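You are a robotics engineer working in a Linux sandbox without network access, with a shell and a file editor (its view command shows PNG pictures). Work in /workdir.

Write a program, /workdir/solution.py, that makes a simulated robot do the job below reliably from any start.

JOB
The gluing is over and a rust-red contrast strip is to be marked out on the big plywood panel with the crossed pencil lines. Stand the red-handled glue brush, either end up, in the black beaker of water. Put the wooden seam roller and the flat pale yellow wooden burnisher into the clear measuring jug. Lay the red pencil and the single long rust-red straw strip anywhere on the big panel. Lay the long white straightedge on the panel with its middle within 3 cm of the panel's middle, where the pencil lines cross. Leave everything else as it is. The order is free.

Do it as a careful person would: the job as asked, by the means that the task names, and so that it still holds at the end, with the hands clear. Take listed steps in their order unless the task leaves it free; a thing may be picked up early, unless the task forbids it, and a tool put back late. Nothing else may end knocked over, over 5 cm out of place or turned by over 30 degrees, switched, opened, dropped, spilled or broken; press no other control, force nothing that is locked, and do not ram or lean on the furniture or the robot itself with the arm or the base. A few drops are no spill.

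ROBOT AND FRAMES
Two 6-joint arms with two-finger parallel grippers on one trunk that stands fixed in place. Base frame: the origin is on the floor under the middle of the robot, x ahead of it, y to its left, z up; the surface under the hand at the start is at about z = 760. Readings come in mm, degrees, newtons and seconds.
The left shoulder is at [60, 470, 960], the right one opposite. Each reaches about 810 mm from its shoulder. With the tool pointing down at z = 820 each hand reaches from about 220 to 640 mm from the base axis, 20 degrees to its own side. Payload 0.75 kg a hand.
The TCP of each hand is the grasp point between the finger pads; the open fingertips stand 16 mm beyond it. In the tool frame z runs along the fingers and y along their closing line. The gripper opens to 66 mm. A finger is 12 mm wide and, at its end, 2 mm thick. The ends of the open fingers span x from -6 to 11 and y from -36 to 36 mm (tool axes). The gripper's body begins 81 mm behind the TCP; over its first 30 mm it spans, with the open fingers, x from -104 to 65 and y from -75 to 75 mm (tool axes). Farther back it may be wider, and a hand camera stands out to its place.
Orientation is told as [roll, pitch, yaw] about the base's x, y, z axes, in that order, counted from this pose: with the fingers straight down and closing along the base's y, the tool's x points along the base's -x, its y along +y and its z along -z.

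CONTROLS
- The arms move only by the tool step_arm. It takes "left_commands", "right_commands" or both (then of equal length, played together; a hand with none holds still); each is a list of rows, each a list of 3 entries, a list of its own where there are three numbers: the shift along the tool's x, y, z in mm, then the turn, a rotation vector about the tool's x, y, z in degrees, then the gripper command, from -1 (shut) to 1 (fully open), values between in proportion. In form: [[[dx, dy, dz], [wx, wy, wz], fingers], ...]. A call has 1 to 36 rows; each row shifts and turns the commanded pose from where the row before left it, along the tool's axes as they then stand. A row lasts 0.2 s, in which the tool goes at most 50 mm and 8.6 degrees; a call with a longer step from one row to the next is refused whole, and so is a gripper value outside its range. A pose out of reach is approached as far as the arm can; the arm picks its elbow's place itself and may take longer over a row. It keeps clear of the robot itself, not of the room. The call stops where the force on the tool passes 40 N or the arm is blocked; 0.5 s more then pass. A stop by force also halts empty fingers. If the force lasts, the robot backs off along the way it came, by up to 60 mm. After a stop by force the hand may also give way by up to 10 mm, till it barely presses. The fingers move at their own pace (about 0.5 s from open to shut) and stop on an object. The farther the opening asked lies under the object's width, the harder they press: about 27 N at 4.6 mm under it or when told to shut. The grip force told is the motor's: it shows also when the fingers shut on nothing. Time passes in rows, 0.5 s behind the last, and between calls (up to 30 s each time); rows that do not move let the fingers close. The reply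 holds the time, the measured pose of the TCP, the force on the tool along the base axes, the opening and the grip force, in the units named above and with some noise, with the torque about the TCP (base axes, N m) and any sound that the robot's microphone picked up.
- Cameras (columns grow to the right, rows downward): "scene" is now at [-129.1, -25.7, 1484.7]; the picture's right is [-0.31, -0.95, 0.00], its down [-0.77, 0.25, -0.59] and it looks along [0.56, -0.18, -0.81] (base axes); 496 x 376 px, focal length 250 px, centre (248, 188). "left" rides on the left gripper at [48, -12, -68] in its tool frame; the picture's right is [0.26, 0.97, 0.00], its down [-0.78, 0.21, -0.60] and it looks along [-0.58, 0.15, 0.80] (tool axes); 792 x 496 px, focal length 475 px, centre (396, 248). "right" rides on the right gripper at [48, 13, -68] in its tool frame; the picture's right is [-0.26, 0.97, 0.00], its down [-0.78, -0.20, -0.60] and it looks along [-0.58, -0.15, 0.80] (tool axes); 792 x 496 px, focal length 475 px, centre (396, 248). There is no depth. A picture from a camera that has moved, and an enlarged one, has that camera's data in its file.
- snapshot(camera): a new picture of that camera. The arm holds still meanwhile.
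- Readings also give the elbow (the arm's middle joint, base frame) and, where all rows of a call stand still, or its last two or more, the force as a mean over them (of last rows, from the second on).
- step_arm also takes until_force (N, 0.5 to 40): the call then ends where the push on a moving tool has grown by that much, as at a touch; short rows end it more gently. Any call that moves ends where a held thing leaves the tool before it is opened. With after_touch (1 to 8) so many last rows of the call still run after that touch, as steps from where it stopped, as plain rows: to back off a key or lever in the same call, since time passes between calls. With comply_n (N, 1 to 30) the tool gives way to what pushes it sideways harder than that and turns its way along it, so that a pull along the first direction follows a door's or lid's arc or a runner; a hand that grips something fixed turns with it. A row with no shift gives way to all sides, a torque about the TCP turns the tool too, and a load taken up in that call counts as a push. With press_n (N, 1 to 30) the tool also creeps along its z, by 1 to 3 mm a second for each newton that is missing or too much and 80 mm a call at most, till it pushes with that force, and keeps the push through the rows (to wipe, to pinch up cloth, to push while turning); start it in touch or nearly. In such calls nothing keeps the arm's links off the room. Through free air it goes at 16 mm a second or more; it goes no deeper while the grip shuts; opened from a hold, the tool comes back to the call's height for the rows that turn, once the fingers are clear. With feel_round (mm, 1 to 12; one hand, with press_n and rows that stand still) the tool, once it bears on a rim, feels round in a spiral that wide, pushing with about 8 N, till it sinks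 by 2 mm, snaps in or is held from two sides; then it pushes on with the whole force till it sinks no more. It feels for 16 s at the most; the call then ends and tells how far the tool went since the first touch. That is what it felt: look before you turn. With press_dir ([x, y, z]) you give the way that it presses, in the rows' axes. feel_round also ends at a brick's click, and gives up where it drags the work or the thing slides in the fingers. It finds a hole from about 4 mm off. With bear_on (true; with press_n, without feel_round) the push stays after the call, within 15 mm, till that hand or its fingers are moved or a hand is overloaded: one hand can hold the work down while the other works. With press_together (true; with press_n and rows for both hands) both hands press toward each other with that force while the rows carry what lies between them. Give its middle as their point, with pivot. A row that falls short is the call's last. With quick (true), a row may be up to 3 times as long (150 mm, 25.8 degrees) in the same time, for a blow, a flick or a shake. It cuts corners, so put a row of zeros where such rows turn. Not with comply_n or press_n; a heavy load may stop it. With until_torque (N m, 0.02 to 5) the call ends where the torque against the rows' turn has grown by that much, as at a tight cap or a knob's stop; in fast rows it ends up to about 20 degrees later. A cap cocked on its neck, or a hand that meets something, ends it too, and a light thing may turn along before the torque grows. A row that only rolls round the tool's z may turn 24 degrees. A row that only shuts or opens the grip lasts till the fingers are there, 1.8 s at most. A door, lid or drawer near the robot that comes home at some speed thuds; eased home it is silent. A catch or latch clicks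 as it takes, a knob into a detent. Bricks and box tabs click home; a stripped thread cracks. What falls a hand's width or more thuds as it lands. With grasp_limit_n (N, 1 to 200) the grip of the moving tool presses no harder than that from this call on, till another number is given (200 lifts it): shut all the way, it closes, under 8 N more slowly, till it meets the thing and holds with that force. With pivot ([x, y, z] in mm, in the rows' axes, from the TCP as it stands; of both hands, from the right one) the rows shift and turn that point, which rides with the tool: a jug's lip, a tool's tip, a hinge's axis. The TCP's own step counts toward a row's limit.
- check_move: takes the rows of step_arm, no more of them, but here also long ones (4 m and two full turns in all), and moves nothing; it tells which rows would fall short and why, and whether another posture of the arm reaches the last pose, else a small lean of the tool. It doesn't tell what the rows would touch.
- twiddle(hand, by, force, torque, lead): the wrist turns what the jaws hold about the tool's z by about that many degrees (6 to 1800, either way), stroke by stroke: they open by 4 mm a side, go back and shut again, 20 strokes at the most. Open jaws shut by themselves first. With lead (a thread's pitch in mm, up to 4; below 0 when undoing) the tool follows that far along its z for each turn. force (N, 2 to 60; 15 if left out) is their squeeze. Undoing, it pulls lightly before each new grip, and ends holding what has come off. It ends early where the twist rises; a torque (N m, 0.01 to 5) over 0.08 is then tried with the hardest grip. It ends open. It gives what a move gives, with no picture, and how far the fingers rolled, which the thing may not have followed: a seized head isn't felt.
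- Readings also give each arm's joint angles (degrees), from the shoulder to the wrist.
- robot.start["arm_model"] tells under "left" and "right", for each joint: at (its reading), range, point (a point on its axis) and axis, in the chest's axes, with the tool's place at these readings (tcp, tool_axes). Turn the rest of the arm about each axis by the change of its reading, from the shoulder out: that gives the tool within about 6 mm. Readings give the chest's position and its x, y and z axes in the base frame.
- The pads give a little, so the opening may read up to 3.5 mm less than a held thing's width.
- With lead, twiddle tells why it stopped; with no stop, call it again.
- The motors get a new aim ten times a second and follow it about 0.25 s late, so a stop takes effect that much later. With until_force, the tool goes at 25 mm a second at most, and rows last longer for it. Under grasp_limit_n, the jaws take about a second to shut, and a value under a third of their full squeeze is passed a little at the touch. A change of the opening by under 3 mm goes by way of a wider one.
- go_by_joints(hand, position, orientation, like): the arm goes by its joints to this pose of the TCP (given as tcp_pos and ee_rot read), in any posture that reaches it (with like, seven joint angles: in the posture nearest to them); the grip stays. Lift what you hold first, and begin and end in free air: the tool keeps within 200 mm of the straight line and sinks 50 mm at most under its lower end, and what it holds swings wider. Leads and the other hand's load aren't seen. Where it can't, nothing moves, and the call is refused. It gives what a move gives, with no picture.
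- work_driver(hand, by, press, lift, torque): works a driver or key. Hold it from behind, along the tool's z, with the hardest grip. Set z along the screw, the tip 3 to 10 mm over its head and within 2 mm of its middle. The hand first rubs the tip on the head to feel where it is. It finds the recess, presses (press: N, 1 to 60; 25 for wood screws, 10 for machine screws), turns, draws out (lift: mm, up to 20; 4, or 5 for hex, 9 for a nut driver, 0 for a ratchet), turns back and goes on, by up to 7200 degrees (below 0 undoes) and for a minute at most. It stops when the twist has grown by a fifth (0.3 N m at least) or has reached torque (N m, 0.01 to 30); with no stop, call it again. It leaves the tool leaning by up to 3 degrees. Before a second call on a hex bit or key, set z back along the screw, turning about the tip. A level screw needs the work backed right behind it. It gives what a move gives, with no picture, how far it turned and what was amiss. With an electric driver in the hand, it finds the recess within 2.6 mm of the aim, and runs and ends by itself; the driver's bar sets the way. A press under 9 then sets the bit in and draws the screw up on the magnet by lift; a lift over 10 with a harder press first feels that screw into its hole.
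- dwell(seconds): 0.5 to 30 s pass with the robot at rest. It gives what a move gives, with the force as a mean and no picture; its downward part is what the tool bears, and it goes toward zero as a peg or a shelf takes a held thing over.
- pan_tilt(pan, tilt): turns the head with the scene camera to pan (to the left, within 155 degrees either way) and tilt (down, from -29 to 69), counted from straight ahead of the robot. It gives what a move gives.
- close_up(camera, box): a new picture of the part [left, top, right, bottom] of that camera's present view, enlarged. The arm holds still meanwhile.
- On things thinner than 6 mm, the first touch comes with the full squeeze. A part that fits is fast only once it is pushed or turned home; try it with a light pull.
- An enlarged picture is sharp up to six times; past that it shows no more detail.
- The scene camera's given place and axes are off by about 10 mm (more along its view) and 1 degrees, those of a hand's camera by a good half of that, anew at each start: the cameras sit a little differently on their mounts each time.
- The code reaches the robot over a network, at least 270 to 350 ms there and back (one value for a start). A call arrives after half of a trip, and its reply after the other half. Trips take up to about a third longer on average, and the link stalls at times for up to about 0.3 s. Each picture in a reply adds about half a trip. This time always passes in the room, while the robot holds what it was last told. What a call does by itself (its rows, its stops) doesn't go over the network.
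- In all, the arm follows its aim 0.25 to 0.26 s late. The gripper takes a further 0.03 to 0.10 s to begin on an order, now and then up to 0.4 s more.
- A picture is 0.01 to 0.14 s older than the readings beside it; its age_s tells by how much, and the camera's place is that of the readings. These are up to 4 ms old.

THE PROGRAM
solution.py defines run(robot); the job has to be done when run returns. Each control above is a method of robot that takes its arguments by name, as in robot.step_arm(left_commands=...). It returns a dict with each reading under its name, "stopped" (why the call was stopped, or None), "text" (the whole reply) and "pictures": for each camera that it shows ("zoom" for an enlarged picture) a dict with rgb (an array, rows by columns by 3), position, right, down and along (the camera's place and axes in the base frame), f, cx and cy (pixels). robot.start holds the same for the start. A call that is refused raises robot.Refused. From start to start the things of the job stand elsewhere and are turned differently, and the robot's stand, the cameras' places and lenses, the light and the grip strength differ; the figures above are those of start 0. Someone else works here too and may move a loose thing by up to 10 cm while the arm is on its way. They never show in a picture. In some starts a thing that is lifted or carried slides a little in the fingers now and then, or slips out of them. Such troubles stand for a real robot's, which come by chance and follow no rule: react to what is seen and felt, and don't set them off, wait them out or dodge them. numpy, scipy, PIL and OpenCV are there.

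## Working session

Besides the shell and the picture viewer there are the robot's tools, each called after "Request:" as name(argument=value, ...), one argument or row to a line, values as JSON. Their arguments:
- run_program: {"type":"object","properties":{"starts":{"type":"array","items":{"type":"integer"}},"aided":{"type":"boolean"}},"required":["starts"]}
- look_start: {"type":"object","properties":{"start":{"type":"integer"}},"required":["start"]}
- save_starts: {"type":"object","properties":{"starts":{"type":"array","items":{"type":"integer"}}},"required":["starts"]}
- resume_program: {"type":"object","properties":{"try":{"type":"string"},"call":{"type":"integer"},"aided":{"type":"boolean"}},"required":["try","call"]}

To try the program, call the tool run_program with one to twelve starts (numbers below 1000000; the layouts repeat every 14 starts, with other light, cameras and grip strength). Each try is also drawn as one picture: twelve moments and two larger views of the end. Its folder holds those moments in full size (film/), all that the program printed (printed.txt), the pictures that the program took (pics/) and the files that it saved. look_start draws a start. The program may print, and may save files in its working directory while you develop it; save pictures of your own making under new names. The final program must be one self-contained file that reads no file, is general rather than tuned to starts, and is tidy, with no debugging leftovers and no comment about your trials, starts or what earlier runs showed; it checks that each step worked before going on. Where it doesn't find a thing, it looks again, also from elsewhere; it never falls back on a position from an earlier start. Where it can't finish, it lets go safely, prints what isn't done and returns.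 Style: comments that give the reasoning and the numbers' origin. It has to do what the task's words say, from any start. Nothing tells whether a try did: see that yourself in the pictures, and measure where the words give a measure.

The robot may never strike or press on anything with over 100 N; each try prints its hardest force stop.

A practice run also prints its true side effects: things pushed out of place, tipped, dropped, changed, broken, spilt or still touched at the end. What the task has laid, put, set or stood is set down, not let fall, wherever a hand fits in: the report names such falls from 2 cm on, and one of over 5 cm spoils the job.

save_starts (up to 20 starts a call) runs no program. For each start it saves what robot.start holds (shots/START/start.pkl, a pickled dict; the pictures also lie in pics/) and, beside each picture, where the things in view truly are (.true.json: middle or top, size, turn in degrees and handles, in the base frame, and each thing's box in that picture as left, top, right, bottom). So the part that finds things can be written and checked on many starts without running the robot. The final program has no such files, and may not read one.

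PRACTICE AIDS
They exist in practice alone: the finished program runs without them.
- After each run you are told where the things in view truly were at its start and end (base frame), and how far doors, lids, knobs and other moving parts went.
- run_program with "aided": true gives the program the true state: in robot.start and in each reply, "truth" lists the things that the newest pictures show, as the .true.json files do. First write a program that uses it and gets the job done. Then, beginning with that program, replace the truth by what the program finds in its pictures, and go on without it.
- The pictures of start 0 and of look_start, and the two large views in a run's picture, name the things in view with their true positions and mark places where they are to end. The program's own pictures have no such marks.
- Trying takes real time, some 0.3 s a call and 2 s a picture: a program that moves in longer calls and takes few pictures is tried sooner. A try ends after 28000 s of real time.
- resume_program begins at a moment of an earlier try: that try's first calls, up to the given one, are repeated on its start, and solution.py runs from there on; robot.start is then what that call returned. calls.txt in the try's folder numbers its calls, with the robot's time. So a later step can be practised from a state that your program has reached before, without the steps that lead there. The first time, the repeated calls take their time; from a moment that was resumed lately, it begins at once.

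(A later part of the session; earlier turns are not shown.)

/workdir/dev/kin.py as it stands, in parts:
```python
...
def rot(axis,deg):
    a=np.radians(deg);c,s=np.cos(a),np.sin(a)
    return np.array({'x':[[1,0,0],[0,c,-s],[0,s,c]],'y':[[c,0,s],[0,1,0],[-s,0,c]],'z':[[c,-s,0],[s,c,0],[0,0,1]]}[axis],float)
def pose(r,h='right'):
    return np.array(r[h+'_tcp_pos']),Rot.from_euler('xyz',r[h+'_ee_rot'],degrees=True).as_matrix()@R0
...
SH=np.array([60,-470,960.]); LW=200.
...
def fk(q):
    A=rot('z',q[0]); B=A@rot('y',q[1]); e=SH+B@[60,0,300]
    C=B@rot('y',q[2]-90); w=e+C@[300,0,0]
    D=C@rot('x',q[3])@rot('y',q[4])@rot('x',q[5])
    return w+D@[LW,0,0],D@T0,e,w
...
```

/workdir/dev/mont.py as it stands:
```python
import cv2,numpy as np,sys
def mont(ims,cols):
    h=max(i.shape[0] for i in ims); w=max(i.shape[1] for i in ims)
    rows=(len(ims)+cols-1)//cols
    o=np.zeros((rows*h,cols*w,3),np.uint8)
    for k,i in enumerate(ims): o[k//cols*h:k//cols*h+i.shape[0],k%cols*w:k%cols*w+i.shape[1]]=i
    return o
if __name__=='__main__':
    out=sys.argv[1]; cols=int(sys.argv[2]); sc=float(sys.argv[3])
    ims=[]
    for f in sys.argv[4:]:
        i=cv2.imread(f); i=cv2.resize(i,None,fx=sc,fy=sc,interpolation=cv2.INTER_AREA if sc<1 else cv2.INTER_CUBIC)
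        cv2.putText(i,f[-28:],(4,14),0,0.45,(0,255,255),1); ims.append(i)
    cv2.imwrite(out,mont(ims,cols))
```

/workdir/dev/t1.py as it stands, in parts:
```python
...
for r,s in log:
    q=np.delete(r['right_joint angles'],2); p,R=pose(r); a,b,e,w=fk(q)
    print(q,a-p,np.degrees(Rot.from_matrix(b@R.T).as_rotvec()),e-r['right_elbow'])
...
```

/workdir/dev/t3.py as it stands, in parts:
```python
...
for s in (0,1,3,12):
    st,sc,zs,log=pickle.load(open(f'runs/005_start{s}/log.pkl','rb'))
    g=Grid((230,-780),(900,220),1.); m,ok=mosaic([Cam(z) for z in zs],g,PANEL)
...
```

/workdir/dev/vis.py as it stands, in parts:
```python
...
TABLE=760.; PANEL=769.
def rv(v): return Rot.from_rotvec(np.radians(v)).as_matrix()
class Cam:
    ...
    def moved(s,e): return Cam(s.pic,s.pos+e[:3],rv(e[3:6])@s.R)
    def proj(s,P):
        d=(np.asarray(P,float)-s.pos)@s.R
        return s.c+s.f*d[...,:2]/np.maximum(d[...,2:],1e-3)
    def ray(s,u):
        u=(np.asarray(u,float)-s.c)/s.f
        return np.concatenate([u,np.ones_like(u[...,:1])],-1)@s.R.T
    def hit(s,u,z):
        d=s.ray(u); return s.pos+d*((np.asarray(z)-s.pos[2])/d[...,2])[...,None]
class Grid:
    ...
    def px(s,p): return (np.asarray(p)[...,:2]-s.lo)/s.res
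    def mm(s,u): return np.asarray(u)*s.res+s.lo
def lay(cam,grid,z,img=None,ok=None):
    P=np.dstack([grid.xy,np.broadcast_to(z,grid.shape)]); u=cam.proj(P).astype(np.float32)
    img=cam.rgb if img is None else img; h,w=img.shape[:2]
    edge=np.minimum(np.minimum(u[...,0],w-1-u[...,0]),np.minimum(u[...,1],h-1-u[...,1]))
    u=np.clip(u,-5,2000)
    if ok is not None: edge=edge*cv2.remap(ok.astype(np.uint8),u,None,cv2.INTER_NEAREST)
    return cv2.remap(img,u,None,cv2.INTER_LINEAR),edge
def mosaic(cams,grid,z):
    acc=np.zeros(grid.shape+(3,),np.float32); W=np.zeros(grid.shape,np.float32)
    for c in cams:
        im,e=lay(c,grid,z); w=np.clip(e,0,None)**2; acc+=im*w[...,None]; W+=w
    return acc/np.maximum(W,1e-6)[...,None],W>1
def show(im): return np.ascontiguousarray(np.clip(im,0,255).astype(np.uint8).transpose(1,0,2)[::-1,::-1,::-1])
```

View /workdir/view/a.png

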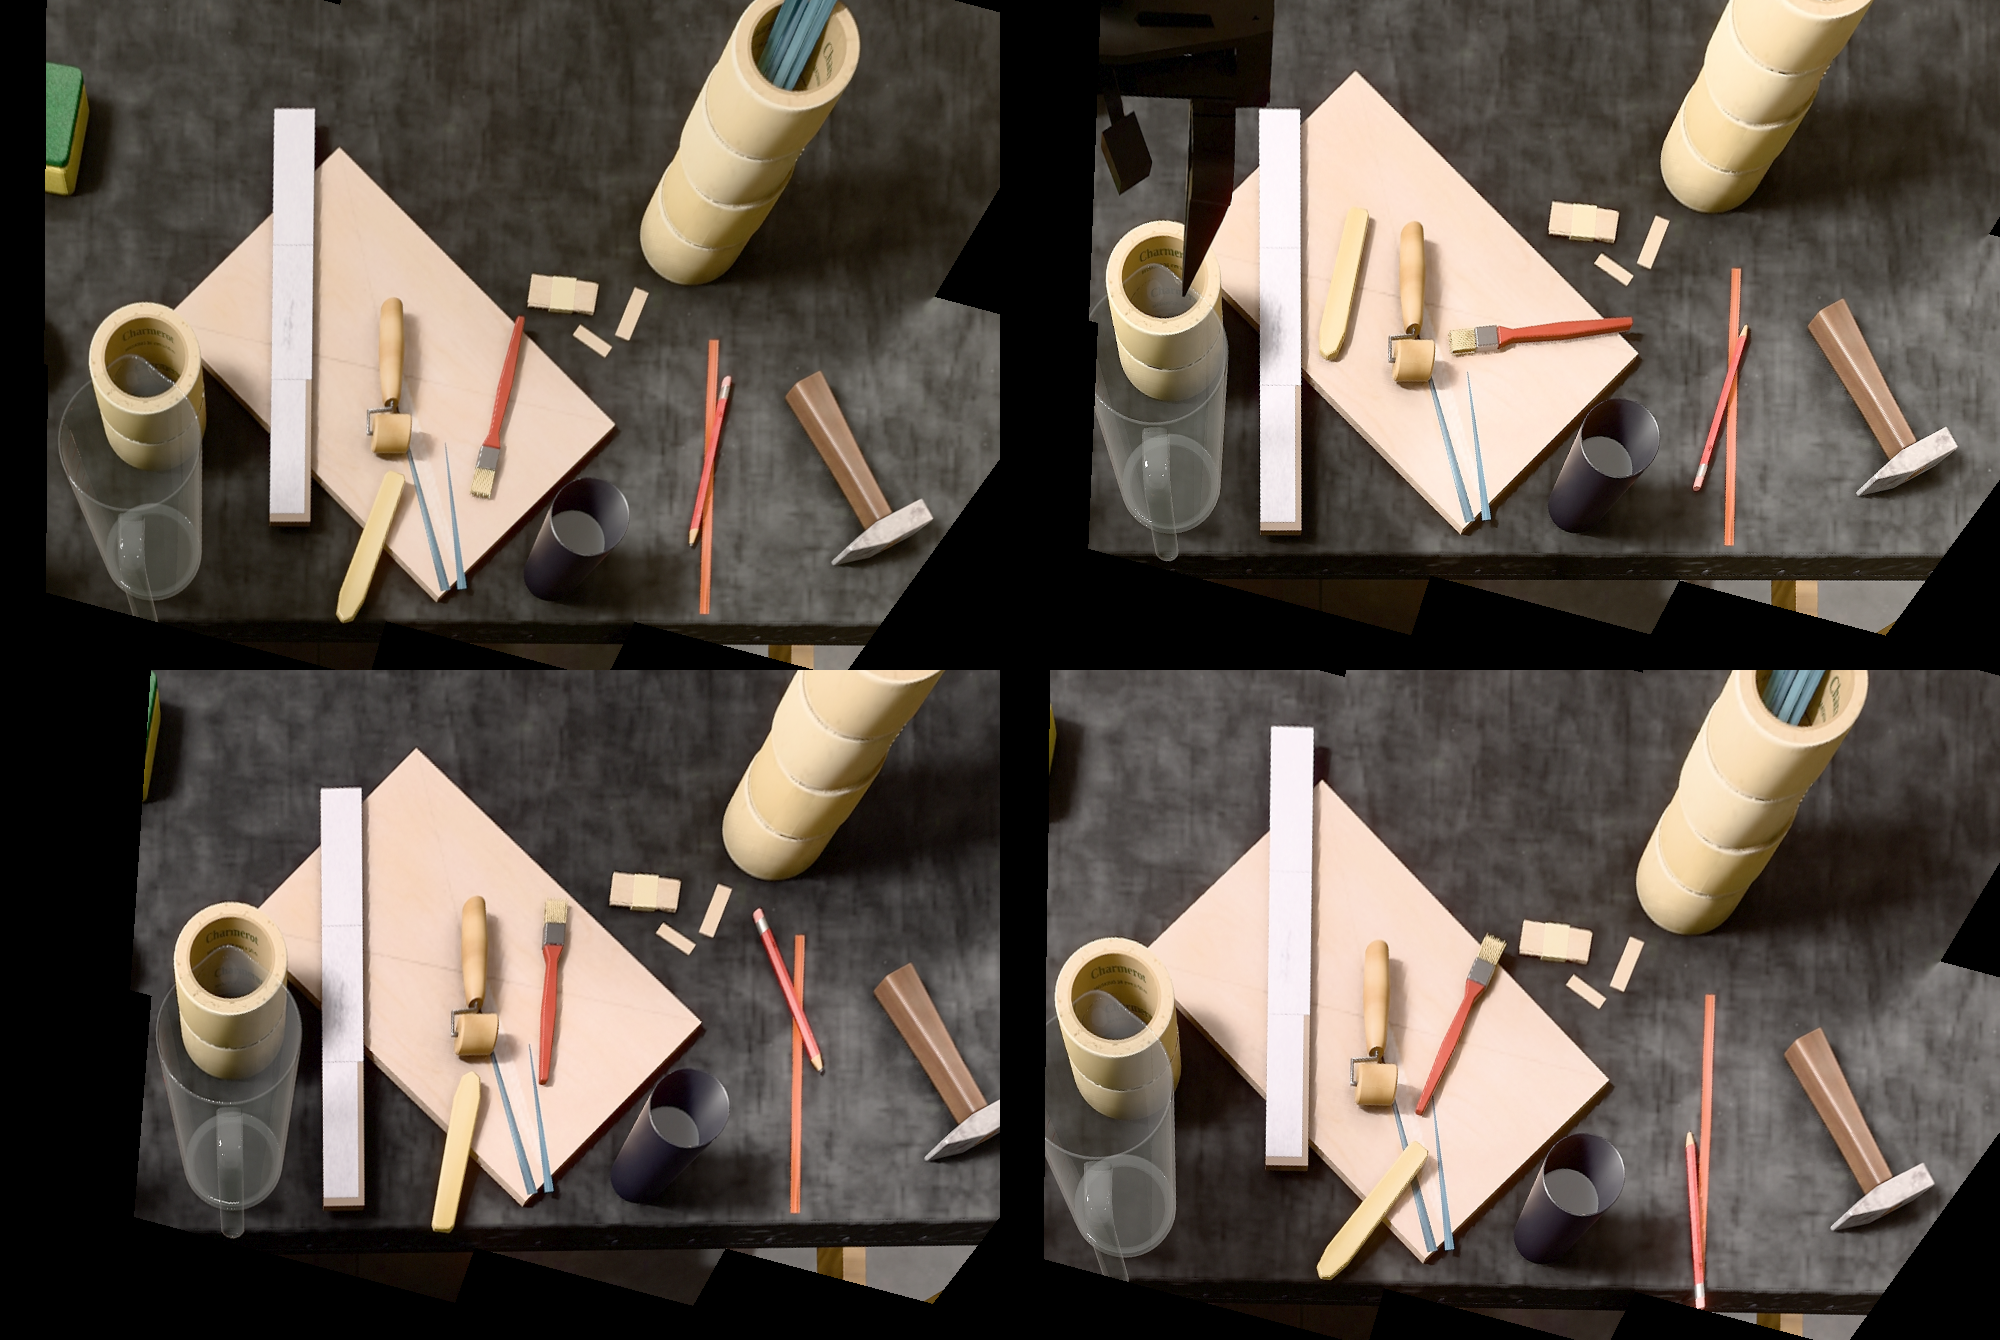

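```bash
cd /workdir && cat >> dev/vis.py <<'E'
def unit(a): return np.array([np.cos(np.radians(a)),np.sin(np.radians(a))])
def sample(img,u):
    u=np.asarray(u,np.float32); sh=u.shape[:-1]
    o=cv2.remap(img,u.reshape(sh[0],-1,2),None,cv2.INTER_LINEAR,borderMode=cv2.BORDER_REPLICATE); return o.reshape(sh+img.shape[2:])
def panel_edges(cams,c,a,reach=14):
    out=[]
    t=np.arange(-reach,reach,.25)
    for side in range(4):
        n=unit(a+90*side); d=unit(a+90*side+90); h,l=(200,125) if side%2==0 else (125,200)
        P=c+n*h+np.arange(-l+12,l-11,6)[:,None,None]*d+t[:,None]*n
        P=np.dstack([P,np.full(P.shape[:2],PANEL)])
        for k,cam in enumerate(cams):
            u=cam.proj(P); H,W=cam.rgb.shape[:2]
            ins=((u>2)&(u<[W-3,H-3])).all((1,2))
            v=sample(cam.rgb.astype(np.float32),u)
            for i in np.nonzero(ins)[0]:
                p=v[i].mean(1); top=np.median(p[:12]); r,g,b=v[i,:12].mean(0)
                if top<120 or p[:12].std()>6 or p[-8:].mean()>.45*top or not(.6<b/r<.93): continue
                j=np.argmax(p<.86*top); gr=-np.gradient(p); w=np.clip(gr[max(j-6,0):j+7],0,None)**2
                jj=(w*np.arange(max(j-6,0),j+7)[:len(w)]).sum()/w.sum()
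                out.append((k,side,*cam.proj(P[i,0]+(P[i,1]-P[i,0])*jj)))
    return np.array(out)
def fit_panel(cams,c,a):
    e=np.zeros(6); x=np.array([*c,a,0,0,0.])
    for reach in (30,12):
        E=panel_edges([k.moved(e) for k in cams],x[:2],x[2],reach)
        D=np.array([cams[int(k)].ray(u) for k,_,*u in E]); side=E[:,1]
        def res(x):
            d=D@rv([x[4],x[5],0]).T; o=cams[0].pos+[0,0,x[3]]
            P=(o+d*((PANEL-o[2])/d[:,2:]))[:,:2]-x[:2]
            return np.r_[(P*unit(x[2]+90*side).T).sum(1)-np.where(side%2==0,200,125),x[3]/20,x[4:]/2]
        s=least_squares(res,x,loss='cauchy',f_scale=.5); x=s.x; e=np.array([0,0,x[3],x[4],x[5],0])
    return x,e,np.median(abs(s.fun)),np.bincount(side.astype(int))
E
cat > dev/t4.py <<'E'
import sys; sys.path.insert(0,'dev')
from vis import *
from kin import *
from mont import mont
import pickle,time
np.set_printoptions(precision=2)
def norm(im,ok,res,s1=1.5,s2=12):
    g=np.log(im.astype(np.float32).mean(2)+4); w=ok.astype(np.float32)
    B=lambda a,s: cv2.GaussianBlur(a*w,(0,0),s/res)/(cv2.GaussianBlur(w,(0,0),s/res)+1e-4)
    h=(B(g,s1)-B(g,s2)); return (h/np.sqrt(B(h*h,s2*1.5)+1e-5)*w).astype(np.float32)
def dark(im,res,grow=5):
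    im=cv2.GaussianBlur(im.astype(np.float32),(0,0),1)
    b=(im.max(2)-im.min(2)>22)|(im.mean(2)>115)
    k=int(grow/res)*2+1
    return cv2.dilate(b.astype(np.uint8),np.ones((k,k),np.uint8))==0
def fingers(cam0,p,R,o=66):
    m=np.ones(cam0.rgb.shape[:2],np.uint8)
    for s in (-1,1):
        P=[(x,s*(o/2+y),z) for z,hx,t in ((22,12,9),(-45,28,40)) for x in (-hx,hx) for y in (-6,t)]
        cv2.fillConvexPoly(m,cv2.convexHull(cam0.proj(p+np.array(P)@R.T).astype(np.int32)),0)
    return m
def register(cam,ok,M,g,dbg=None):
    e=np.zeros(6); nm,okm=M
    for it,(half,reach) in enumerate([(22,26),(18,6),(16,3)]):
        c=cam.moved(e); im,edge=lay(c,g,TABLE,cv2.GaussianBlur(c.rgb,(0,0),1.2),ok)
        d=np.dstack([g.xy-c.pos[:2]]); o=(edge>2)&dark(im,g.res)&(np.linalg.norm(d,axis=2)<1.8*(c.pos[2]-TABLE))
        n=norm(im,o,g.res); A=[];B=[];Q=[]
        for y in range(half+reach,g.shape[0]-half-reach,12):
            for x in range(half+reach,g.shape[1]-half-reach,12):
                sl=np.s_[y-half:y+half+1,x-half:x+half+1]
                if o[sl].mean()<.6 or okm[sl].mean()<.4: continue
                r=cv2.matchTemplate(nm[y-half-reach:y+half+reach+1,x-half-reach:x+half+reach+1],n[sl],cv2.TM_CCORR_NORMED)
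                _,v,_,(i,j)=cv2.minMaxLoc(r)
                if v<.3 or not(0<i<2*reach and 0<j<2*reach): continue
                sub=lambda a,b,c:(a-c)/(2*(a-2*b+c))
                yy,xx=np.nonzero(o[sl]); ctr=np.array([x-half+xx.mean(),y-half+yy.mean()])
                A.append(g.mm(ctr)); B.append(g.mm(ctr+[i-reach+sub(*r[j,i-1:i+2]),j-reach+sub(*r[j-1:j+2,i])])); Q.append(v)
        if len(A)<8: return None
        A=np.array(A);B=np.array(B); u=c.proj(np.c_[A,np.full(len(A),TABLE)]); keep=np.ones(len(A),bool)
        if it==0:
            H,inl=cv2.findHomography(A,B,cv2.RANSAC,4.)
            if H is None: return None
            keep=inl[:,0]>0
        f=lambda e: np.r_[(cam.moved(e).hit(u[keep],TABLE)[:,:2]-B[keep]).ravel(),e[:3]/30,e[3:]/10]
        s=least_squares(f,e,loss='cauchy',f_scale=.7 if it else 2); e=s.x
        r=np.linalg.norm(s.fun[:-6].reshape(-1,2),axis=1)
    if dbg is not None:
        v=np.dstack([n*50+128,nm*50+128,n*50+128]).copy()
        for a,b in zip(A[keep],r): cv2.circle(v,tuple(g.px(a).astype(int)),2,(0,255,0) if b<1.2 else (255,0,0),-1)
        dbg.append(show(v))
    return e,(r<1.2).sum(),len(r),np.median(r),np.sqrt(np.diag(np.linalg.inv(s.jac.T@s.jac)))*.7
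if __name__=='__main__':
  for s in map(int,sys.argv[1:]):
    st,sc,zs,log=pickle.load(open(f'runs/005_start{s}/log.pkl','rb'))
    C=np.array([t for t in st['truth'] if 'panel' in t['name']][0]['centre'][:2])+1.
    cams=[Cam(z) for z in zs]; x,e,med,cnt=fit_panel(cams,C,45); print(s,x,med,cnt)
    # put the map into the true frame
    cams=[c.moved(e) for c in cams]; Rz=rv([0,0,45-x[2]])
    cams=[Cam(c.pic,Rz@(c.pos-[*x[:2],0])+[*C,0],Rz@c.R) for c in cams]; print(' scene err',cams[0].pos-Cam(zs[0]).pos,np.degrees(Rot.from_matrix(cams[0].R@Cam(zs[0]).R.T).as_rotvec()))
    g=Grid((200,-850),(1000,300),2.)
    for c in cams: c.rgb=cv2.GaussianBlur(c.rgb,(0,0),1.)
    m,ok=mosaic(cams,g,TABLE); ok&=dark(m,2.); M=(norm(m,ok,2.),ok); dbg=[]; out=[]
    for P,Q,r,pic in log:
        cam=Cam(pic); p,R=pose(r); t=time.time(); o=register(cam,fingers(cam,p,R),M,g,dbg)
        q=np.delete(r['right_joint angles'],2)
        if s==0: print(np.round(q),o and (o[0].round(1),*o[1:3],round(o[3],2),o[4].round(1)),round(time.time()-t,1))
        out.append((q,p,R,P,Q,cam.pos,cam.R,o,r))
    pickle.dump(out,open(f'dev/reg{s}.pkl','wb'))
    if s==0: cv2.imwrite('view/a.png',mont(dbg[:12],3))
E
python3 dev/t4.py 0 1 3 12
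```

```text
0 [ 540.73 -134.06   43.54   74.7     3.75    1.56] 0.08258494913794578 [  2  50  37 114]
 scene err [  6.66 -32.8   74.7 ] [3.73 1.6  1.46]
[ -8.   6. 107.   0.  66. -52.] (array([  5.5, -19.3, -10.4,   7.6,   0.2,  -0.2]), np.int64(24), 50, np.float64(1.36), array([0.9, 1.1, 1. , 0.2, 0.2, 0.1])) 0.2
[ 27.   1. 103.   0.  78.  36.] (array([  0.6, -27. ,  20.6,   6.8,   4.5,   0.9]), np.int64(70), 95, np.float64(0.55), array([0.5, 0.8, 0.9, 0.1, 0.1, 0.1])) 0.3
[ 33.   8. 113.  27.  22.  51.] (array([  5.3, -18. ,  19.6,   4.6,   3.6,  -1. ]), np.int64(62), 62, np.float64(0.33), array([0.7, 1.4, 1.1, 0.1, 0.1, 0.1])) 0.2
[  36.   44.   49.  -38.  101. -137.] (array([ 14.9,  -8.9, -25.1,   2.5,   7.2,  -0.2]), np.int64(22), 34, np.float64(0.8), array([2.5, 1.7, 2.4, 0.3, 0.4, 0.3])) 0.2
[ 24.  51.  31.  -0.  99. -63.] (array([ 11.1,  -8.1, -20.2,   6.9,   0. ,   0.9]), np.int64(18), 26, np.float64(0.83), array([1.5, 1.7, 3.3, 0.3, 0.4, 0.3])) 0.2
[ 17.   7. 102. -20.  74. -49.] (array([  2.1, -23.1, -11.8,   6.9,   2.2,  -0.3]), np.int64(31), 52, np.float64(0.84), array([1.1, 0.9, 1.4, 0.1, 0.3, 0.1])) 0.2
[  17.   18.   79.    0.   82. -101.] (array([-6.9,  3.2,  6.4, -1.9,  4.8,  1.4]), np.int64(6), 13, np.float64(1.21), array([6.3, 3.2, 7.7, 0.7, 0.6, 0.5])) 0.2
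[ 30.  10.  94. -15.  64.  44.] (array([  0.1, -23.5,  18.2,   5.6,   4.8,   0.4]), np.int64(74), 88, np.float64(0.43), array([0.4, 0.8, 0.8, 0.1, 0.1, 0.1])) 0.2
[55. 10. 94.  2. 57. 80.] (array([ 0.3, -3.2, 17.8,  1.3,  3.2, -1.2]), np.int64(15), 24, np.float64(0.93), array([10.9,  9.6,  3.1,  1.7,  2. ,  0.2])) 0.2
[30. 20. 86.  0. 74. 75.] (array([14.4, -8. , 24.8,  5.3,  6.5, -1.8]), np.int64(34), 46, np.float64(0.58), array([2. , 1.3, 2.4, 0.3, 0.4, 0.2])) 0.2
[  7.  -3. 131. -53.  35. -91.] (array([ -7. , -25.4, -17.1,   6.3,   0.4,  -1.3]), np.int64(26), 42, np.float64(0.87), array([1.3, 2. , 1. , 0.5, 0.2, 0.1])) 0.2
[ 41.  43.  51. -20.  89. 127.] (array([14.6, -7.7, -1.7,  2.7,  6.8, -1.6]), np.int64(26), 26, np.float64(0.25), array([3.4, 1.3, 2.3, 0.3, 0.3, 0.4])) 0.2
[22. 42. 44.  0. 96. 63.] (array([  6.7, -12.3,  11.1,   4.9,   4.6,   1.8]), np.int64(36), 45, np.float64(0.59), array([1.1, 1.8, 1.1, 0.3, 0.1, 0.1])) 0.2
[ 37.  16.  91. -18.  65.  -4.] (array([  9.4, -21.1,  12. ,   4.9,   5. ,  -0.3]), np.int64(33), 33, np.float64(0.38), array([0.9, 1.8, 1.5, 0.2, 0.2, 0.2])) 0.2
[ 27.   6. 105.   0.  69.  86.] (array([  4.8, -12.9,  20.6,   5.9,   5.2,  -1.4]), np.int64(42), 60, np.float64(0.79), array([1. , 0.8, 1.4, 0.2, 0.1, 0.1])) 0.2
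[45. 13. 92.  0. 76. 77.] (array([ 4.1, -9.1, 33.9,  4.8,  6.3, -0.7]), np.int64(41), 45, np.float64(0.37), array([1.8, 1.7, 2. , 0.2, 0.2, 0.2])) 0.2
[ 25. -12. 131. -15.  46. 126.] (array([  6.6, -12.9,   5.2,   4.2,   5.3,  -2.7]), np.int64(32), 49, np.float64(0.7), array([1.5, 0.6, 1.6, 0.2, 0.3, 0.1])) 0.2
[ 52.  34.  53.  -0.  94. 108.] (array([17.9, -6.3, 20.9,  3.2,  6.7, -0.2]), np.int64(37), 47, np.float64(0.61), array([1.7, 0.7, 1.6, 0.1, 0.2, 0.1])) 0.3
[42. 29. 66. -0. 86. 58.] (array([  2.1, -15.2,  32.7,   5.3,   5.9,   0.7]), np.int64(51), 51, np.float64(0.2), array([1.1, 1.9, 1.6, 0.2, 0.2, 0.2])) 0.2
[ 40.  11. 102. -41.  48. -97.] None 0.1
[  4.  12.  87.   0.  82. -25.] (array([  8.6, -20.9,   2.9,   7.3,   2.4,   0.4]), np.int64(33), 131, np.float64(2.45), array([0.4, 0.8, 0.7, 0.1, 0.1, 0.1])) 0.3
[ 30.  50.  30.   0. 101.  66.] (array([  6.5, -16.5,  30.6,   6.4,   5.5,   1.8]), np.int64(60), 72, np.float64(0.6), array([1. , 1.2, 1.6, 0.2, 0.2, 0.1])) 0.3
[  26.   51.   31.    0.   98. -135.] (array([ 62.3,  -0.5, -31.4,   4.5,   2. ,   3.9]), np.int64(7), 9, np.float64(0.3), array([5.7, 6.5, 6.4, 0.7, 0.9, 0.9])) 0.2
[25. 30. 66.  0. 85. 97.] (array([ 15.8, -10.5,   9. ,   5.1,   5.8,  -1.5]), np.int64(63), 77, np.float64(0.68), array([0.9, 0.5, 1.1, 0.1, 0.1, 0.1])) 0.2
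[ -8.  15.  93.   0.  73. -99.] (array([ -2.1,  -9.4, -22.5,   7.8,  -2.2,  -0.3]), np.int64(22), 35, np.float64(0.82), array([2.8, 2.1, 1.7, 0.5, 0.5, 0.3])) 0.2
[ -0.  15.  95.  40.  80. -19.] (array([ 18.3, -17.4, -13.1,   7.8,  -1.1,   0.1]), np.int64(51), 51, np.float64(0.29), array([0.9, 1.3, 1.7, 0.1, 0.2, 0.1])) 0.2
[ 61.  32.  59. -20.  87. 105.] None 0.1
[41. 38. 49. -0. 92. 88.] (array([-17.5, -75.1,  54.2,  12.2,   5.2,   5.8]), np.int64(8), 28, np.float64(1.81), array([3. , 2.6, 2.3, 0.5, 0.3, 0.3])) 0.2
[ 46.  19.  80.  -0.  83. 114.] (array([11.9, -8.5, 19.8,  4. ,  6.4, -1. ]), np.int64(42), 55, np.float64(0.53), array([1.3, 0.7, 1.6, 0.2, 0.1, 0.1])) 0.3
[ 0. 10. 91.  0. 80. 30.] (array([ -4.1, -26.6,   9.7,   8.2,   2.2,   1.3]), np.int64(61), 126, np.float64(1.21), array([0.8, 0.9, 0.7, 0.2, 0.1, 0.1])) 0.3
1 [ 603.03 -195.33   45.15   -4.37   -0.43   -0.24] 0.10616426058112438 [ 17  63  39 117]
 scene err [-2.57 -2.73 -4.37] [-0.43 -0.24 -0.15]
3 [ 602.95 -243.48   45.34    1.88    0.69   -0.32] 0.09350257539415452 [ 32  46  40 125]
 scene err [-1.63 -2.24  1.88] [ 0.69 -0.32 -0.34]
12 [ 526.55 -158.53   44.27  -24.34   -0.69    0.1 ] 0.0876963396501722 [ 30  54  38 105]
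 scene err [ 21.77   0.21 -24.34] [-0.69  0.1   0.73]
```

View /workdir/view/a.png

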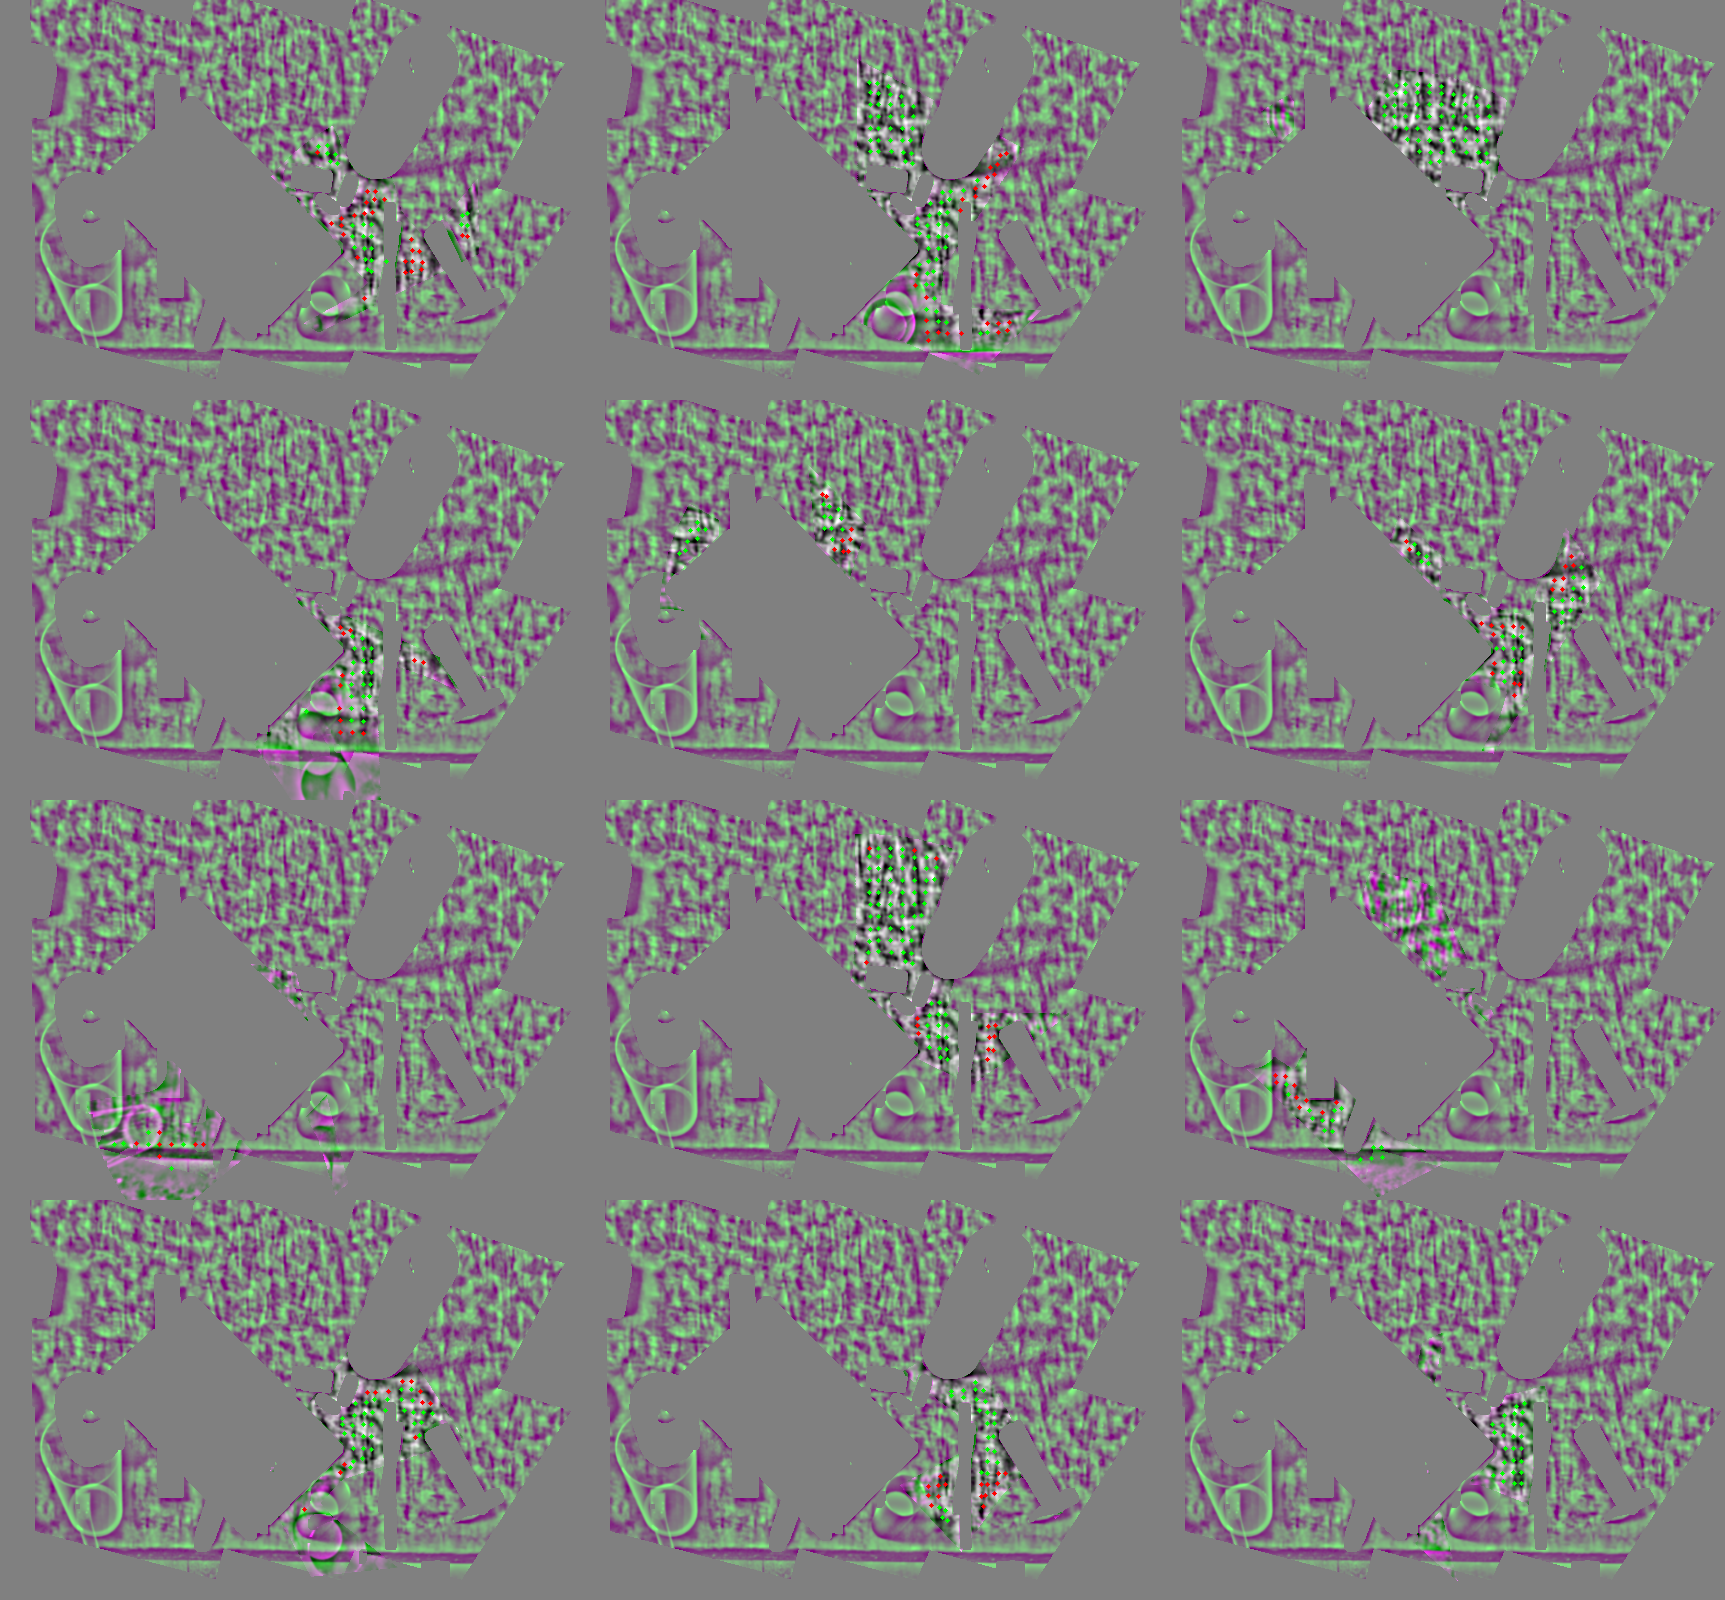

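```bash
cd /workdir && python3 - <<'E'
s=open('dev/vis.py').read()
s=s.replace("for reach in (30,12):","for reach in (30,18,10,8):")
s=s.replace("""    e=np.zeros(6); x=np.array([*c,a,0,0,0.])
""","""    e=np.zeros(6); c,a=rough_panel(cams); x=np.array([*c,a,0,0,0.])
""")
s=s.replace("x[3]/20,x[4:]/2]","x[3]/(20 if reach<15 else 3),x[4:]/(2 if reach<15 else .2)]").replace("loss='cauchy',f_scale=.5)","loss='soft_l1',f_scale=.5)")
s+='''
def rough_panel(cams):
    g=Grid((150,-700),(1000,400),4.); m,ok=mosaic(cams,g,PANEL); r,gr,b=m.transpose(2,0,1)
    s=np.where(m.mean(2)<110,-1.,0).astype(np.float32)*ok; s[(r>150)&(b>.62*r)&(b<.9*r)&(gr-b<(r-b)*.62)]=1
    best=(-1e9,)
    for a in range(0,180,2):
        k=np.zeros((131,131),np.float32)
        for d,v in ((24,-.7),(0,1)):
            cv2.fillConvexPoly(k,np.round(cv2.boxPoints(((65,65),((400+d)/4,(250+d)/4),a))*16).astype(np.int32),v,shift=4)
        _,v,_,u=cv2.minMaxLoc(cv2.filter2D(s,-1,k,borderType=cv2.BORDER_CONSTANT))
        best=max(best,(v,u,a))
    return g.mm(best[1]),best[2]
'''
open('dev/vis.py','w').write(s)
E
sed -i 's/if s==0: print(np.round(q)/if s==12: print(np.round(q)/; s/\*o\[1:3\],round(o\[3\],2)/int(o[1]),o[2],float(round(o[3],2))/' dev/t4.py; python3 dev/t4.py 0 1 3 12 | sed 's/array//g'
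```

```text
0 [ 541.97 -165.04   44.34   12.05    0.55   -0.21] 0.06652333685729417 [ 38  45  39 115]
 scene err [ 6.44  7.38 12.05] [ 0.56 -0.21  0.66]
1 [ 603.09 -195.25   45.15   -4.18   -0.42   -0.24] 0.10680396366700506 [ 17  61  38 117]
 scene err [-2.65 -2.9  -4.18] [-0.42 -0.24 -0.15]
3 [ 603.1  -243.46   45.33    1.58    0.69   -0.34] 0.10013940932341114 [ 32  44  38 131]
 scene err [-1.84 -2.42  1.58] [ 0.69 -0.34 -0.33]
12 [ 526.82 -158.53   44.25  -24.63   -0.69    0.08] 0.08288272664302099 [ 31  55  37 112]
 scene err [ 21.46   0.02 -24.63] [-0.69  0.08  0.75]
[ -8.   6. 106.   0.  68. -52.] (([ 0.6, -7.9, 11.4,  2.6,  1.1, -1.4]), 81, 83, 0.28, ([0.5, 0.5, 0.5, 0.1, 0.1, 0. ])) 0.2
[ 27.   0. 103.   0.  78.  36.] (([-4. , -5.1, 15.4,  1.2,  2.8, -1. ]), 99, 114, 0.31, ([0.3, 0.4, 0.5, 0. , 0.1, 0. ])) 0.3
[ 33.   9. 112.  27.  22.  51.] (([-5.5, -6.7,  7.9,  1.1,  2.7, -1. ]), 52, 52, 0.13, ([0.7, 1.4, 1. , 0.1, 0.1, 0.2])) 0.2
[  36.   43.   50.  -37.  100. -136.] (([14.7, -0.4,  2.9,  1.7,  3.4, -2.2]), 31, 38, 0.33, ([1.9, 0.9, 1.9, 0.2, 0.3, 0.2])) 0.2
[ 24.  51.  30.   0.  99. -63.] (([  7.6, -13.2,  10.6,   1.7,   2.3,   0.1]), 56, 56, 0.18, ([0.8, 0.6, 1. , 0.1, 0.1, 0.1])) 0.2
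[ 16.   7. 102. -21.  73. -49.] (([ 3.1, -7.4, 12.9,  1.7,  2.1, -1.9]), 79, 80, 0.21, ([0.6, 0.4, 0.7, 0.1, 0.1, 0. ])) 0.2
[  16.   18.   80.    0.   82. -101.] (([-9.5, -2.6, -1.7,  2.8,  1.2, -2.4]), 12, 37, 1.52, ([3.1, 1.5, 3.1, 0.3, 0.3, 0.3])) 0.2
[ 30.  10.  94. -15.  64.  44.] (([-7.2, -5.6, 10.3,  0.8,  2.8, -1.7]), 92, 94, 0.15, ([0.3, 0.5, 0.5, 0.1, 0.1, 0. ])) 0.3
[55. 10. 94.  2. 57. 80.] (([-3.9, -8.1, 12. , -0.4,  3.2, -0.9]), 47, 58, 0.26, ([0.4, 0.7, 1. , 0.1, 0.1, 0. ])) 0.2
[30. 20. 86.  0. 74. 75.] (([-3.5, -2. , 14.9,  1.1,  3.1, -1. ]), 63, 65, 0.19, ([0.9, 0.5, 0.8, 0.1, 0.1, 0.1])) 0.2
[  7.  -3. 131. -53.  35. -91.] (([ 3.4, -4.9, 11. ,  1. ,  1.2, -3. ]), 48, 51, 0.25, ([1.1, 2.1, 0.9, 0.4, 0.2, 0.1])) 0.2
[ 41.  43.  52. -20.  89. 127.] (([-0.4,  3.5,  8.3,  0.8,  3.6, -1.5]), 25, 26, 0.22, ([3.3, 1.7, 2.7, 0.4, 0.3, 0.4])) 0.2
[22. 42. 43.  0. 96. 62.] (([-5. , -4.1, 15.6,  1.6,  2.8,  0. ]), 67, 73, 0.43, ([0.5, 0.4, 0.5, 0.1, 0.1, 0.1])) 0.2
[ 37.  16.  92. -19.  64.  -4.] (([ -1.7, -11.5,  11.3,   0.5,   2.5,  -1.7]), 40, 40, 0.23, ([0.7, 1.3, 1. , 0.1, 0.1, 0.1])) 0.2
[ 27.   6. 105.   0.  69.  86.] (([-3.9,  1.2, 15.7,  1.4,  2.9, -1.2]), 74, 82, 0.2, ([0.6, 0.4, 0.8, 0.1, 0.1, 0.1])) 0.3
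[44. 13. 92. -0. 75. 77.] (([-4.1, -4.1, 13.3,  0.3,  3. , -1. ]), 54, 58, 0.27, ([0.9, 0.9, 1.1, 0.1, 0.1, 0.1])) 0.2
[ 25. -12. 131. -15.  46. 126.] (([-5.4,  2.6,  8.7,  1.3,  2.3, -1.9]), 33, 44, 0.41, ([1.7, 0.5, 1.1, 0.2, 0.3, 0.1])) 0.2
[ 52.  34.  52.  -0.  94. 108.] (([-3.1, -2.6, 15.1,  0.1,  3.4, -0.1]), 50, 53, 0.33, ([1. , 0.6, 1.2, 0.1, 0.1, 0.1])) 0.2
[42. 29. 67. -0. 86. 57.] (([-2.8, -5.5, 15. ,  0.3,  3.1, -0.7]), 72, 73, 0.15, ([0.6, 0.9, 0.9, 0.1, 0.1, 0.1])) 0.2
[ 40.  11. 102. -41.  48. -98.] (([  1.9, -14.5,  -0.6,   2. ,   1.3,  -2.2]), 17, 17, 0.1, ([5.4, 5.8, 4.9, 0.6, 0.5, 0.7])) 0.2
[  4.  12.  87.   0.  81. -25.] (([-0.7, -9.2, 12.7,  2.3,  1.8, -0.7]), 160, 163, 0.21, ([0.3, 0.4, 0.3, 0. , 0. , 0. ])) 0.3
[ 30.  50.  29.   0. 101.  66.] (([-4.8, -5.9, 13.9,  1. ,  3. ,  0.3]), 74, 75, 0.18, ([0.6, 0.7, 0.7, 0.1, 0.1, 0.1])) 0.3
[  26.   51.   30.    0.   99. -135.] (([-44.2, -16.6,  24.8,   3.9,  -5.3,  -2.3]), 14, 20, 0.8, ([8.5, 3.7, 8.7, 1. , 1. , 0.7])) 0.2
[25. 31. 66.  0. 85. 97.] (([-2.2,  0.8, 15.5,  1.7,  3. , -0.6]), 102, 109, 0.22, ([0.5, 0.3, 0.7, 0.1, 0.1, 0.1])) 0.3
[  -8.   15.   94.    0.   73. -100.] (([ 6.8, -6. , 10.1,  2.4,  1.1, -1.3]), 43, 44, 0.25, ([1.7, 1.7, 1.2, 0.4, 0.3, 0.1])) 0.2
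[ -0.  15.  95.  40.  80. -19.] (([  0.3, -15.2,  11.5,   2.9,   1. ,  -0. ]), 71, 72, 0.14, ([0.6, 0.9, 1.1, 0.1, 0.1, 0.1])) 0.2
[ 61.  32.  59. -20.  87. 106.] (([-32.5, -30.3,  70.3,   4.7,   5.1,   2.5]), 4, 15, 1.82, ([6.2, 6.6, 5.8, 0.9, 0.7, 0.4])) 0.3
[40. 39. 47. -0. 93. 88.] (([-3.4, -3.8, 14.2,  0.6,  3.2, -0.2]), 65, 67, 0.24, ([0.9, 0.7, 0.8, 0.1, 0.1, 0.1])) 0.3
[ 46.  19.  80.  -0.  83. 113.] (([-1.3,  1. , 14.6,  0.5,  3.4, -0.8]), 51, 56, 0.22, ([1.2, 0.6, 1.2, 0.1, 0.1, 0.1])) 0.3
[ 0. 10. 92.  0. 80. 30.] (([-5.2, -1.9, 14.3,  2.4,  1.9, -0.8]), 157, 175, 0.35, ([0.3, 0.4, 0.4, 0.1, 0. , 0. ])) 0.3
```

```bash
cd /workdir && sed -i 's/np.sqrt(np.diag(np.linalg.inv(s.jac.T@s.jac)))\*.7$/np.sqrt(np.diag(np.linalg.inv(s.jac.T@s.jac)))*.7,s.jac.T@s.jac/; s/if s==12: print(np.round(q)/if s==-1: print(np.round(q)/' dev/t4.py && python3 dev/t4.py 0 1 3 12 >/dev/null; cat > dev/t5.py <<'E'
import sys; sys.path.insert(0,'dev')
from vis import *
from kin import *
import pickle
np.set_printoptions(precision=2)
def frames(q):
    A=rot('z',q[0]); B=A@rot('y',q[1]); e=SH+B@[60,0,300]
    C=B@rot('y',q[2]-90); w=e+C@[300,0,0]; C2=C@rot('x',q[3]); D=C2@rot('y',q[4]); E=D@rot('x',q[5])
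    ax=[A[:,2],A[:,1],A[:,1],C[:,0],C2[:,1],D[:,0]]; pt=[SH,SH,e,w,w,w]
    m=[(.8,SH+B@[20,0,200],1),(.85,e+C@[170,0,0],2),(.8,w+E@[90,0,12],5)]
    tau=np.array([sum(np.cross(c-pt[j],[0,0,-9.81e-3*k])@ax[j] for k,c,l in m if l>=j) for j in range(6)])
    return tau
for s in (0,1,3,12):
    D=pickle.load(open(f'dev/reg{s}.pkl','rb'))
    dq=[np.zeros(6)]+[D[i][0]-D[i-1][0] for i in range(1,len(D))]
    D=[d+(k,) for d,k in zip(D,dq) if d[7] and d[7][1]>25 and d[7][3]<.5]
    for mode in ('off','off+base','off+base+sag','off+base+sag+gplay','off+base+sag+dplay'):
        def model(x,d):
            q,p,R,_,_,cp,cR=d[:7]; tau=frames(q); e=x[:6].copy()
            if 'sag' in mode: e+=x[18:24]*tau
            if 'gplay' in mode: e+=x[24:30]*np.tanh(tau/.05)
            if 'dplay' in mode: e+=x[24:30]*np.sign(d[-1])
            p0,R0_,_,_=fk(q); p1,R1,_,_=fk(q+e); dR=R1@R0_.T
            P=p1+dR@(cp-p0)+R1@x[6:9]; Rc=R1@rv(x[9:12])@R0_.T@cR
            if 'base' in mode: P=SH+rv(x[15:18])@(P-SH)+x[12:15]; Rc=rv(x[15:18])@Rc
            return np.r_[P-cp,np.degrees(Rot.from_matrix(Rc@cR.T).as_rotvec())]
        sig=np.r_[[3]*6,[6]*3,[1]*3,[4]*3,[.3]*3,[2]*6,[1]*6]
        def res(x):
            o=[]
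            for d in D:
                Cv=np.linalg.inv(d[7][5])*1.+np.diag([.5]*3+[.1]*3)**2
                o.append(np.linalg.solve(np.linalg.cholesky(Cv),model(x,d)-d[7][0]))
            return np.r_[np.concatenate(o),x/sig]
        r=least_squares(res,np.zeros(30),loss='soft_l1',f_scale=2); x=r.x
        E=np.array([model(x,d)-d[7][0] for d in D])
        print(s,len(D),mode,round(r.cost),E.std(0))
        if 'sag' in mode: print('     off',x[:6],'mount',x[6:12],'\n     base',x[12:18],'sag',x[18:24],'play',x[24:])
E
python3 dev/t5.py
```

```text
0 23 off 118 [1.89 1.75 1.08 0.3  0.17 0.17]
0 23 off+base 17 [1.36 0.74 1.13 0.16 0.2  0.16]
0 23 off+base+sag 17 [1.32 0.73 1.09 0.15 0.19 0.16]
     off [-1.4  -0.13  0.66  4.72  0.65 -2.07] mount [-0.27 -5.07  1.28  0.25  0.19 -0.11] 
     base [ 6.31 -5.07  1.34  0.37 -0.25 -0.01] sag [ 0.    0.01 -0.   -0.01 -0.01 -0.6 ] play [0. 0. 0. 0. 0. 0.]
0 23 off+base+sag+gplay 16 [1.33 0.74 1.09 0.15 0.19 0.16]
     off [-1.39 -0.13  0.56  4.71  0.66 -2.07] mount [-0.28 -5.06  1.23  0.25  0.18 -0.11] 
     base [ 6.35 -5.11  1.25  0.37 -0.24 -0.01] sag [ 0.    0.01  0.01 -0.12  0.01 -0.03] play [ 0.   -0.01  0.06  0.03 -0.   -0.05]
0 23 off+base+sag+dplay 16 [1.3  0.73 1.09 0.15 0.19 0.15]
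     off [-1.4  -0.16  0.65  4.73  0.66 -2.07] mount [-0.24 -5.04  1.29  0.25  0.19 -0.11] 
     base [ 6.27 -5.18  1.36  0.36 -0.24 -0.01] sag [ 0.    0.02 -0.01 -0.06  0.04 -0.64] play [-0.01 -0.    0.02 -0.02  0.02 -0.01]
1 15 off 36 [0.76 1.54 1.41 0.14 0.12 0.09]
1 15 off+base 12 [0.68 1.   0.94 0.14 0.12 0.09]
1 15 off+base+sag 12 [0.68 1.01 0.93 0.13 0.12 0.09]
     off [-0.28 -0.1  -0.12  0.67  1.17 -0.55] mount [-8.57 -2.53  6.41  0.05 -0.27 -0.03] 
     base [ 4.33 -0.79 -0.62  0.09  0.11 -0.  ] sag [-0.   -0.   -0.    0.02 -0.22 -0.05] play [0. 0. 0. 0. 0. 0.]
1 15 off+base+sag+gplay 12 [0.68 1.01 0.93 0.13 0.12 0.09]
     off [-0.28 -0.09 -0.12  0.67  1.17 -0.55] mount [-8.57 -2.53  6.41  0.05 -0.27 -0.03] 
     base [ 4.33 -0.79 -0.61  0.09  0.11 -0.  ] sag [ 0.   -0.   -0.   -0.03 -0.21  0.02] play [ 0.   -0.01 -0.01  0.01 -0.01 -0.02]
1 15 off+base+sag+dplay 12 [0.69 1.01 0.92 0.13 0.12 0.09]
     off [-0.27 -0.1  -0.17  0.68  1.18 -0.54] mount [-8.57 -2.53  6.36  0.06 -0.26 -0.03] 
     base [ 4.34 -0.87 -0.68  0.09  0.11 -0.  ] sag [-0.   -0.    0.01 -0.02 -0.27  0.  ] play [-0.    0.01  0.01 -0.   -0.   -0.01]
3 14 off 84 [1.2  2.03 1.48 0.31 0.24 0.15]
3 14 off+base 15 [1.13 0.83 1.36 0.13 0.15 0.11]
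3 14 off+base+sag 15 [1.14 0.83 1.36 0.13 0.15 0.11]
     off [-1.12 -0.2  -0.17  4.02  1.35  1.56] mount [ 0.71  7.75 -7.37 -0.15  0.07  0.02] 
     base [ 4.8  -6.14  1.25  0.29  0.23 -0.01] sag [ 0.    0.   -0.    0.06 -0.04 -0.  ] play [0. 0. 0. 0. 0. 0.]
3 14 off+base+sag+gplay 14 [1.14 0.82 1.36 0.13 0.15 0.1 ]
     off [-1.13 -0.16 -0.18  4.    1.35  1.55] mount [ 0.68  7.77 -7.34 -0.15  0.06  0.02] 
     base [ 4.81 -6.04  1.23  0.3   0.2  -0.01] sag [-0.    0.    0.01 -0.03  0.13 -0.16] play [ 0.   -0.02 -0.02  0.04 -0.04  0.02]
3 14 off+base+sag+dplay 14 [1.15 0.83 1.34 0.13 0.15 0.1 ]
     off [-1.14 -0.13 -0.32  4.04  1.35  1.54] mount [ 0.71  7.77 -7.32 -0.14  0.07  0.02] 
     base [ 4.68 -6.07  1.34  0.28  0.22 -0.01] sag [ 0.   -0.    0.03  0.05 -0.07 -0.14] play [ 0.    0.02  0.03 -0.    0.01  0.  ]
12 25 off 98 [1.84 1.43 1.03 0.16 0.17 0.11]
12 25 off+base 18 [1.19 0.75 0.76 0.13 0.17 0.12]
12 25 off+base+sag 18 [1.16 0.74 0.74 0.13 0.17 0.12]
     off [-0.8   0.18 -0.36  2.6   2.06 -0.48] mount [  6.86  -4.73 -10.26   0.35  -0.     0.06] 
     base [ 5.94 -1.44  0.12  0.17 -0.2  -0.01] sag [-0.    0.01  0.01  0.03  0.1   0.14] play [0. 0. 0. 0. 0. 0.]
12 25 off+base+sag+gplay 18 [1.16 0.74 0.74 0.13 0.16 0.12]
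     off [-0.81  0.17 -0.33  2.6   2.06 -0.48] mount [  6.86  -4.73 -10.27   0.35   0.     0.06] 
     base [ 5.93 -1.42  0.12  0.17 -0.2  -0.01] sag [0.   0.01 0.01 0.03 0.13 0.15] play [-0.    0.02 -0.04  0.   -0.01 -0.  ]
12 25 off+base+sag+dplay 18 [1.16 0.74 0.73 0.13 0.17 0.12]
     off [-0.8   0.2  -0.36  2.6   2.06 -0.48] mount [  6.86  -4.74 -10.27   0.35   0.     0.06] 
     base [ 5.94 -1.44  0.11  0.17 -0.2  -0.01] sag [0.   0.01 0.01 0.04 0.06 0.09] play [-0.    0.   -0.    0.   -0.01  0.  ]
```

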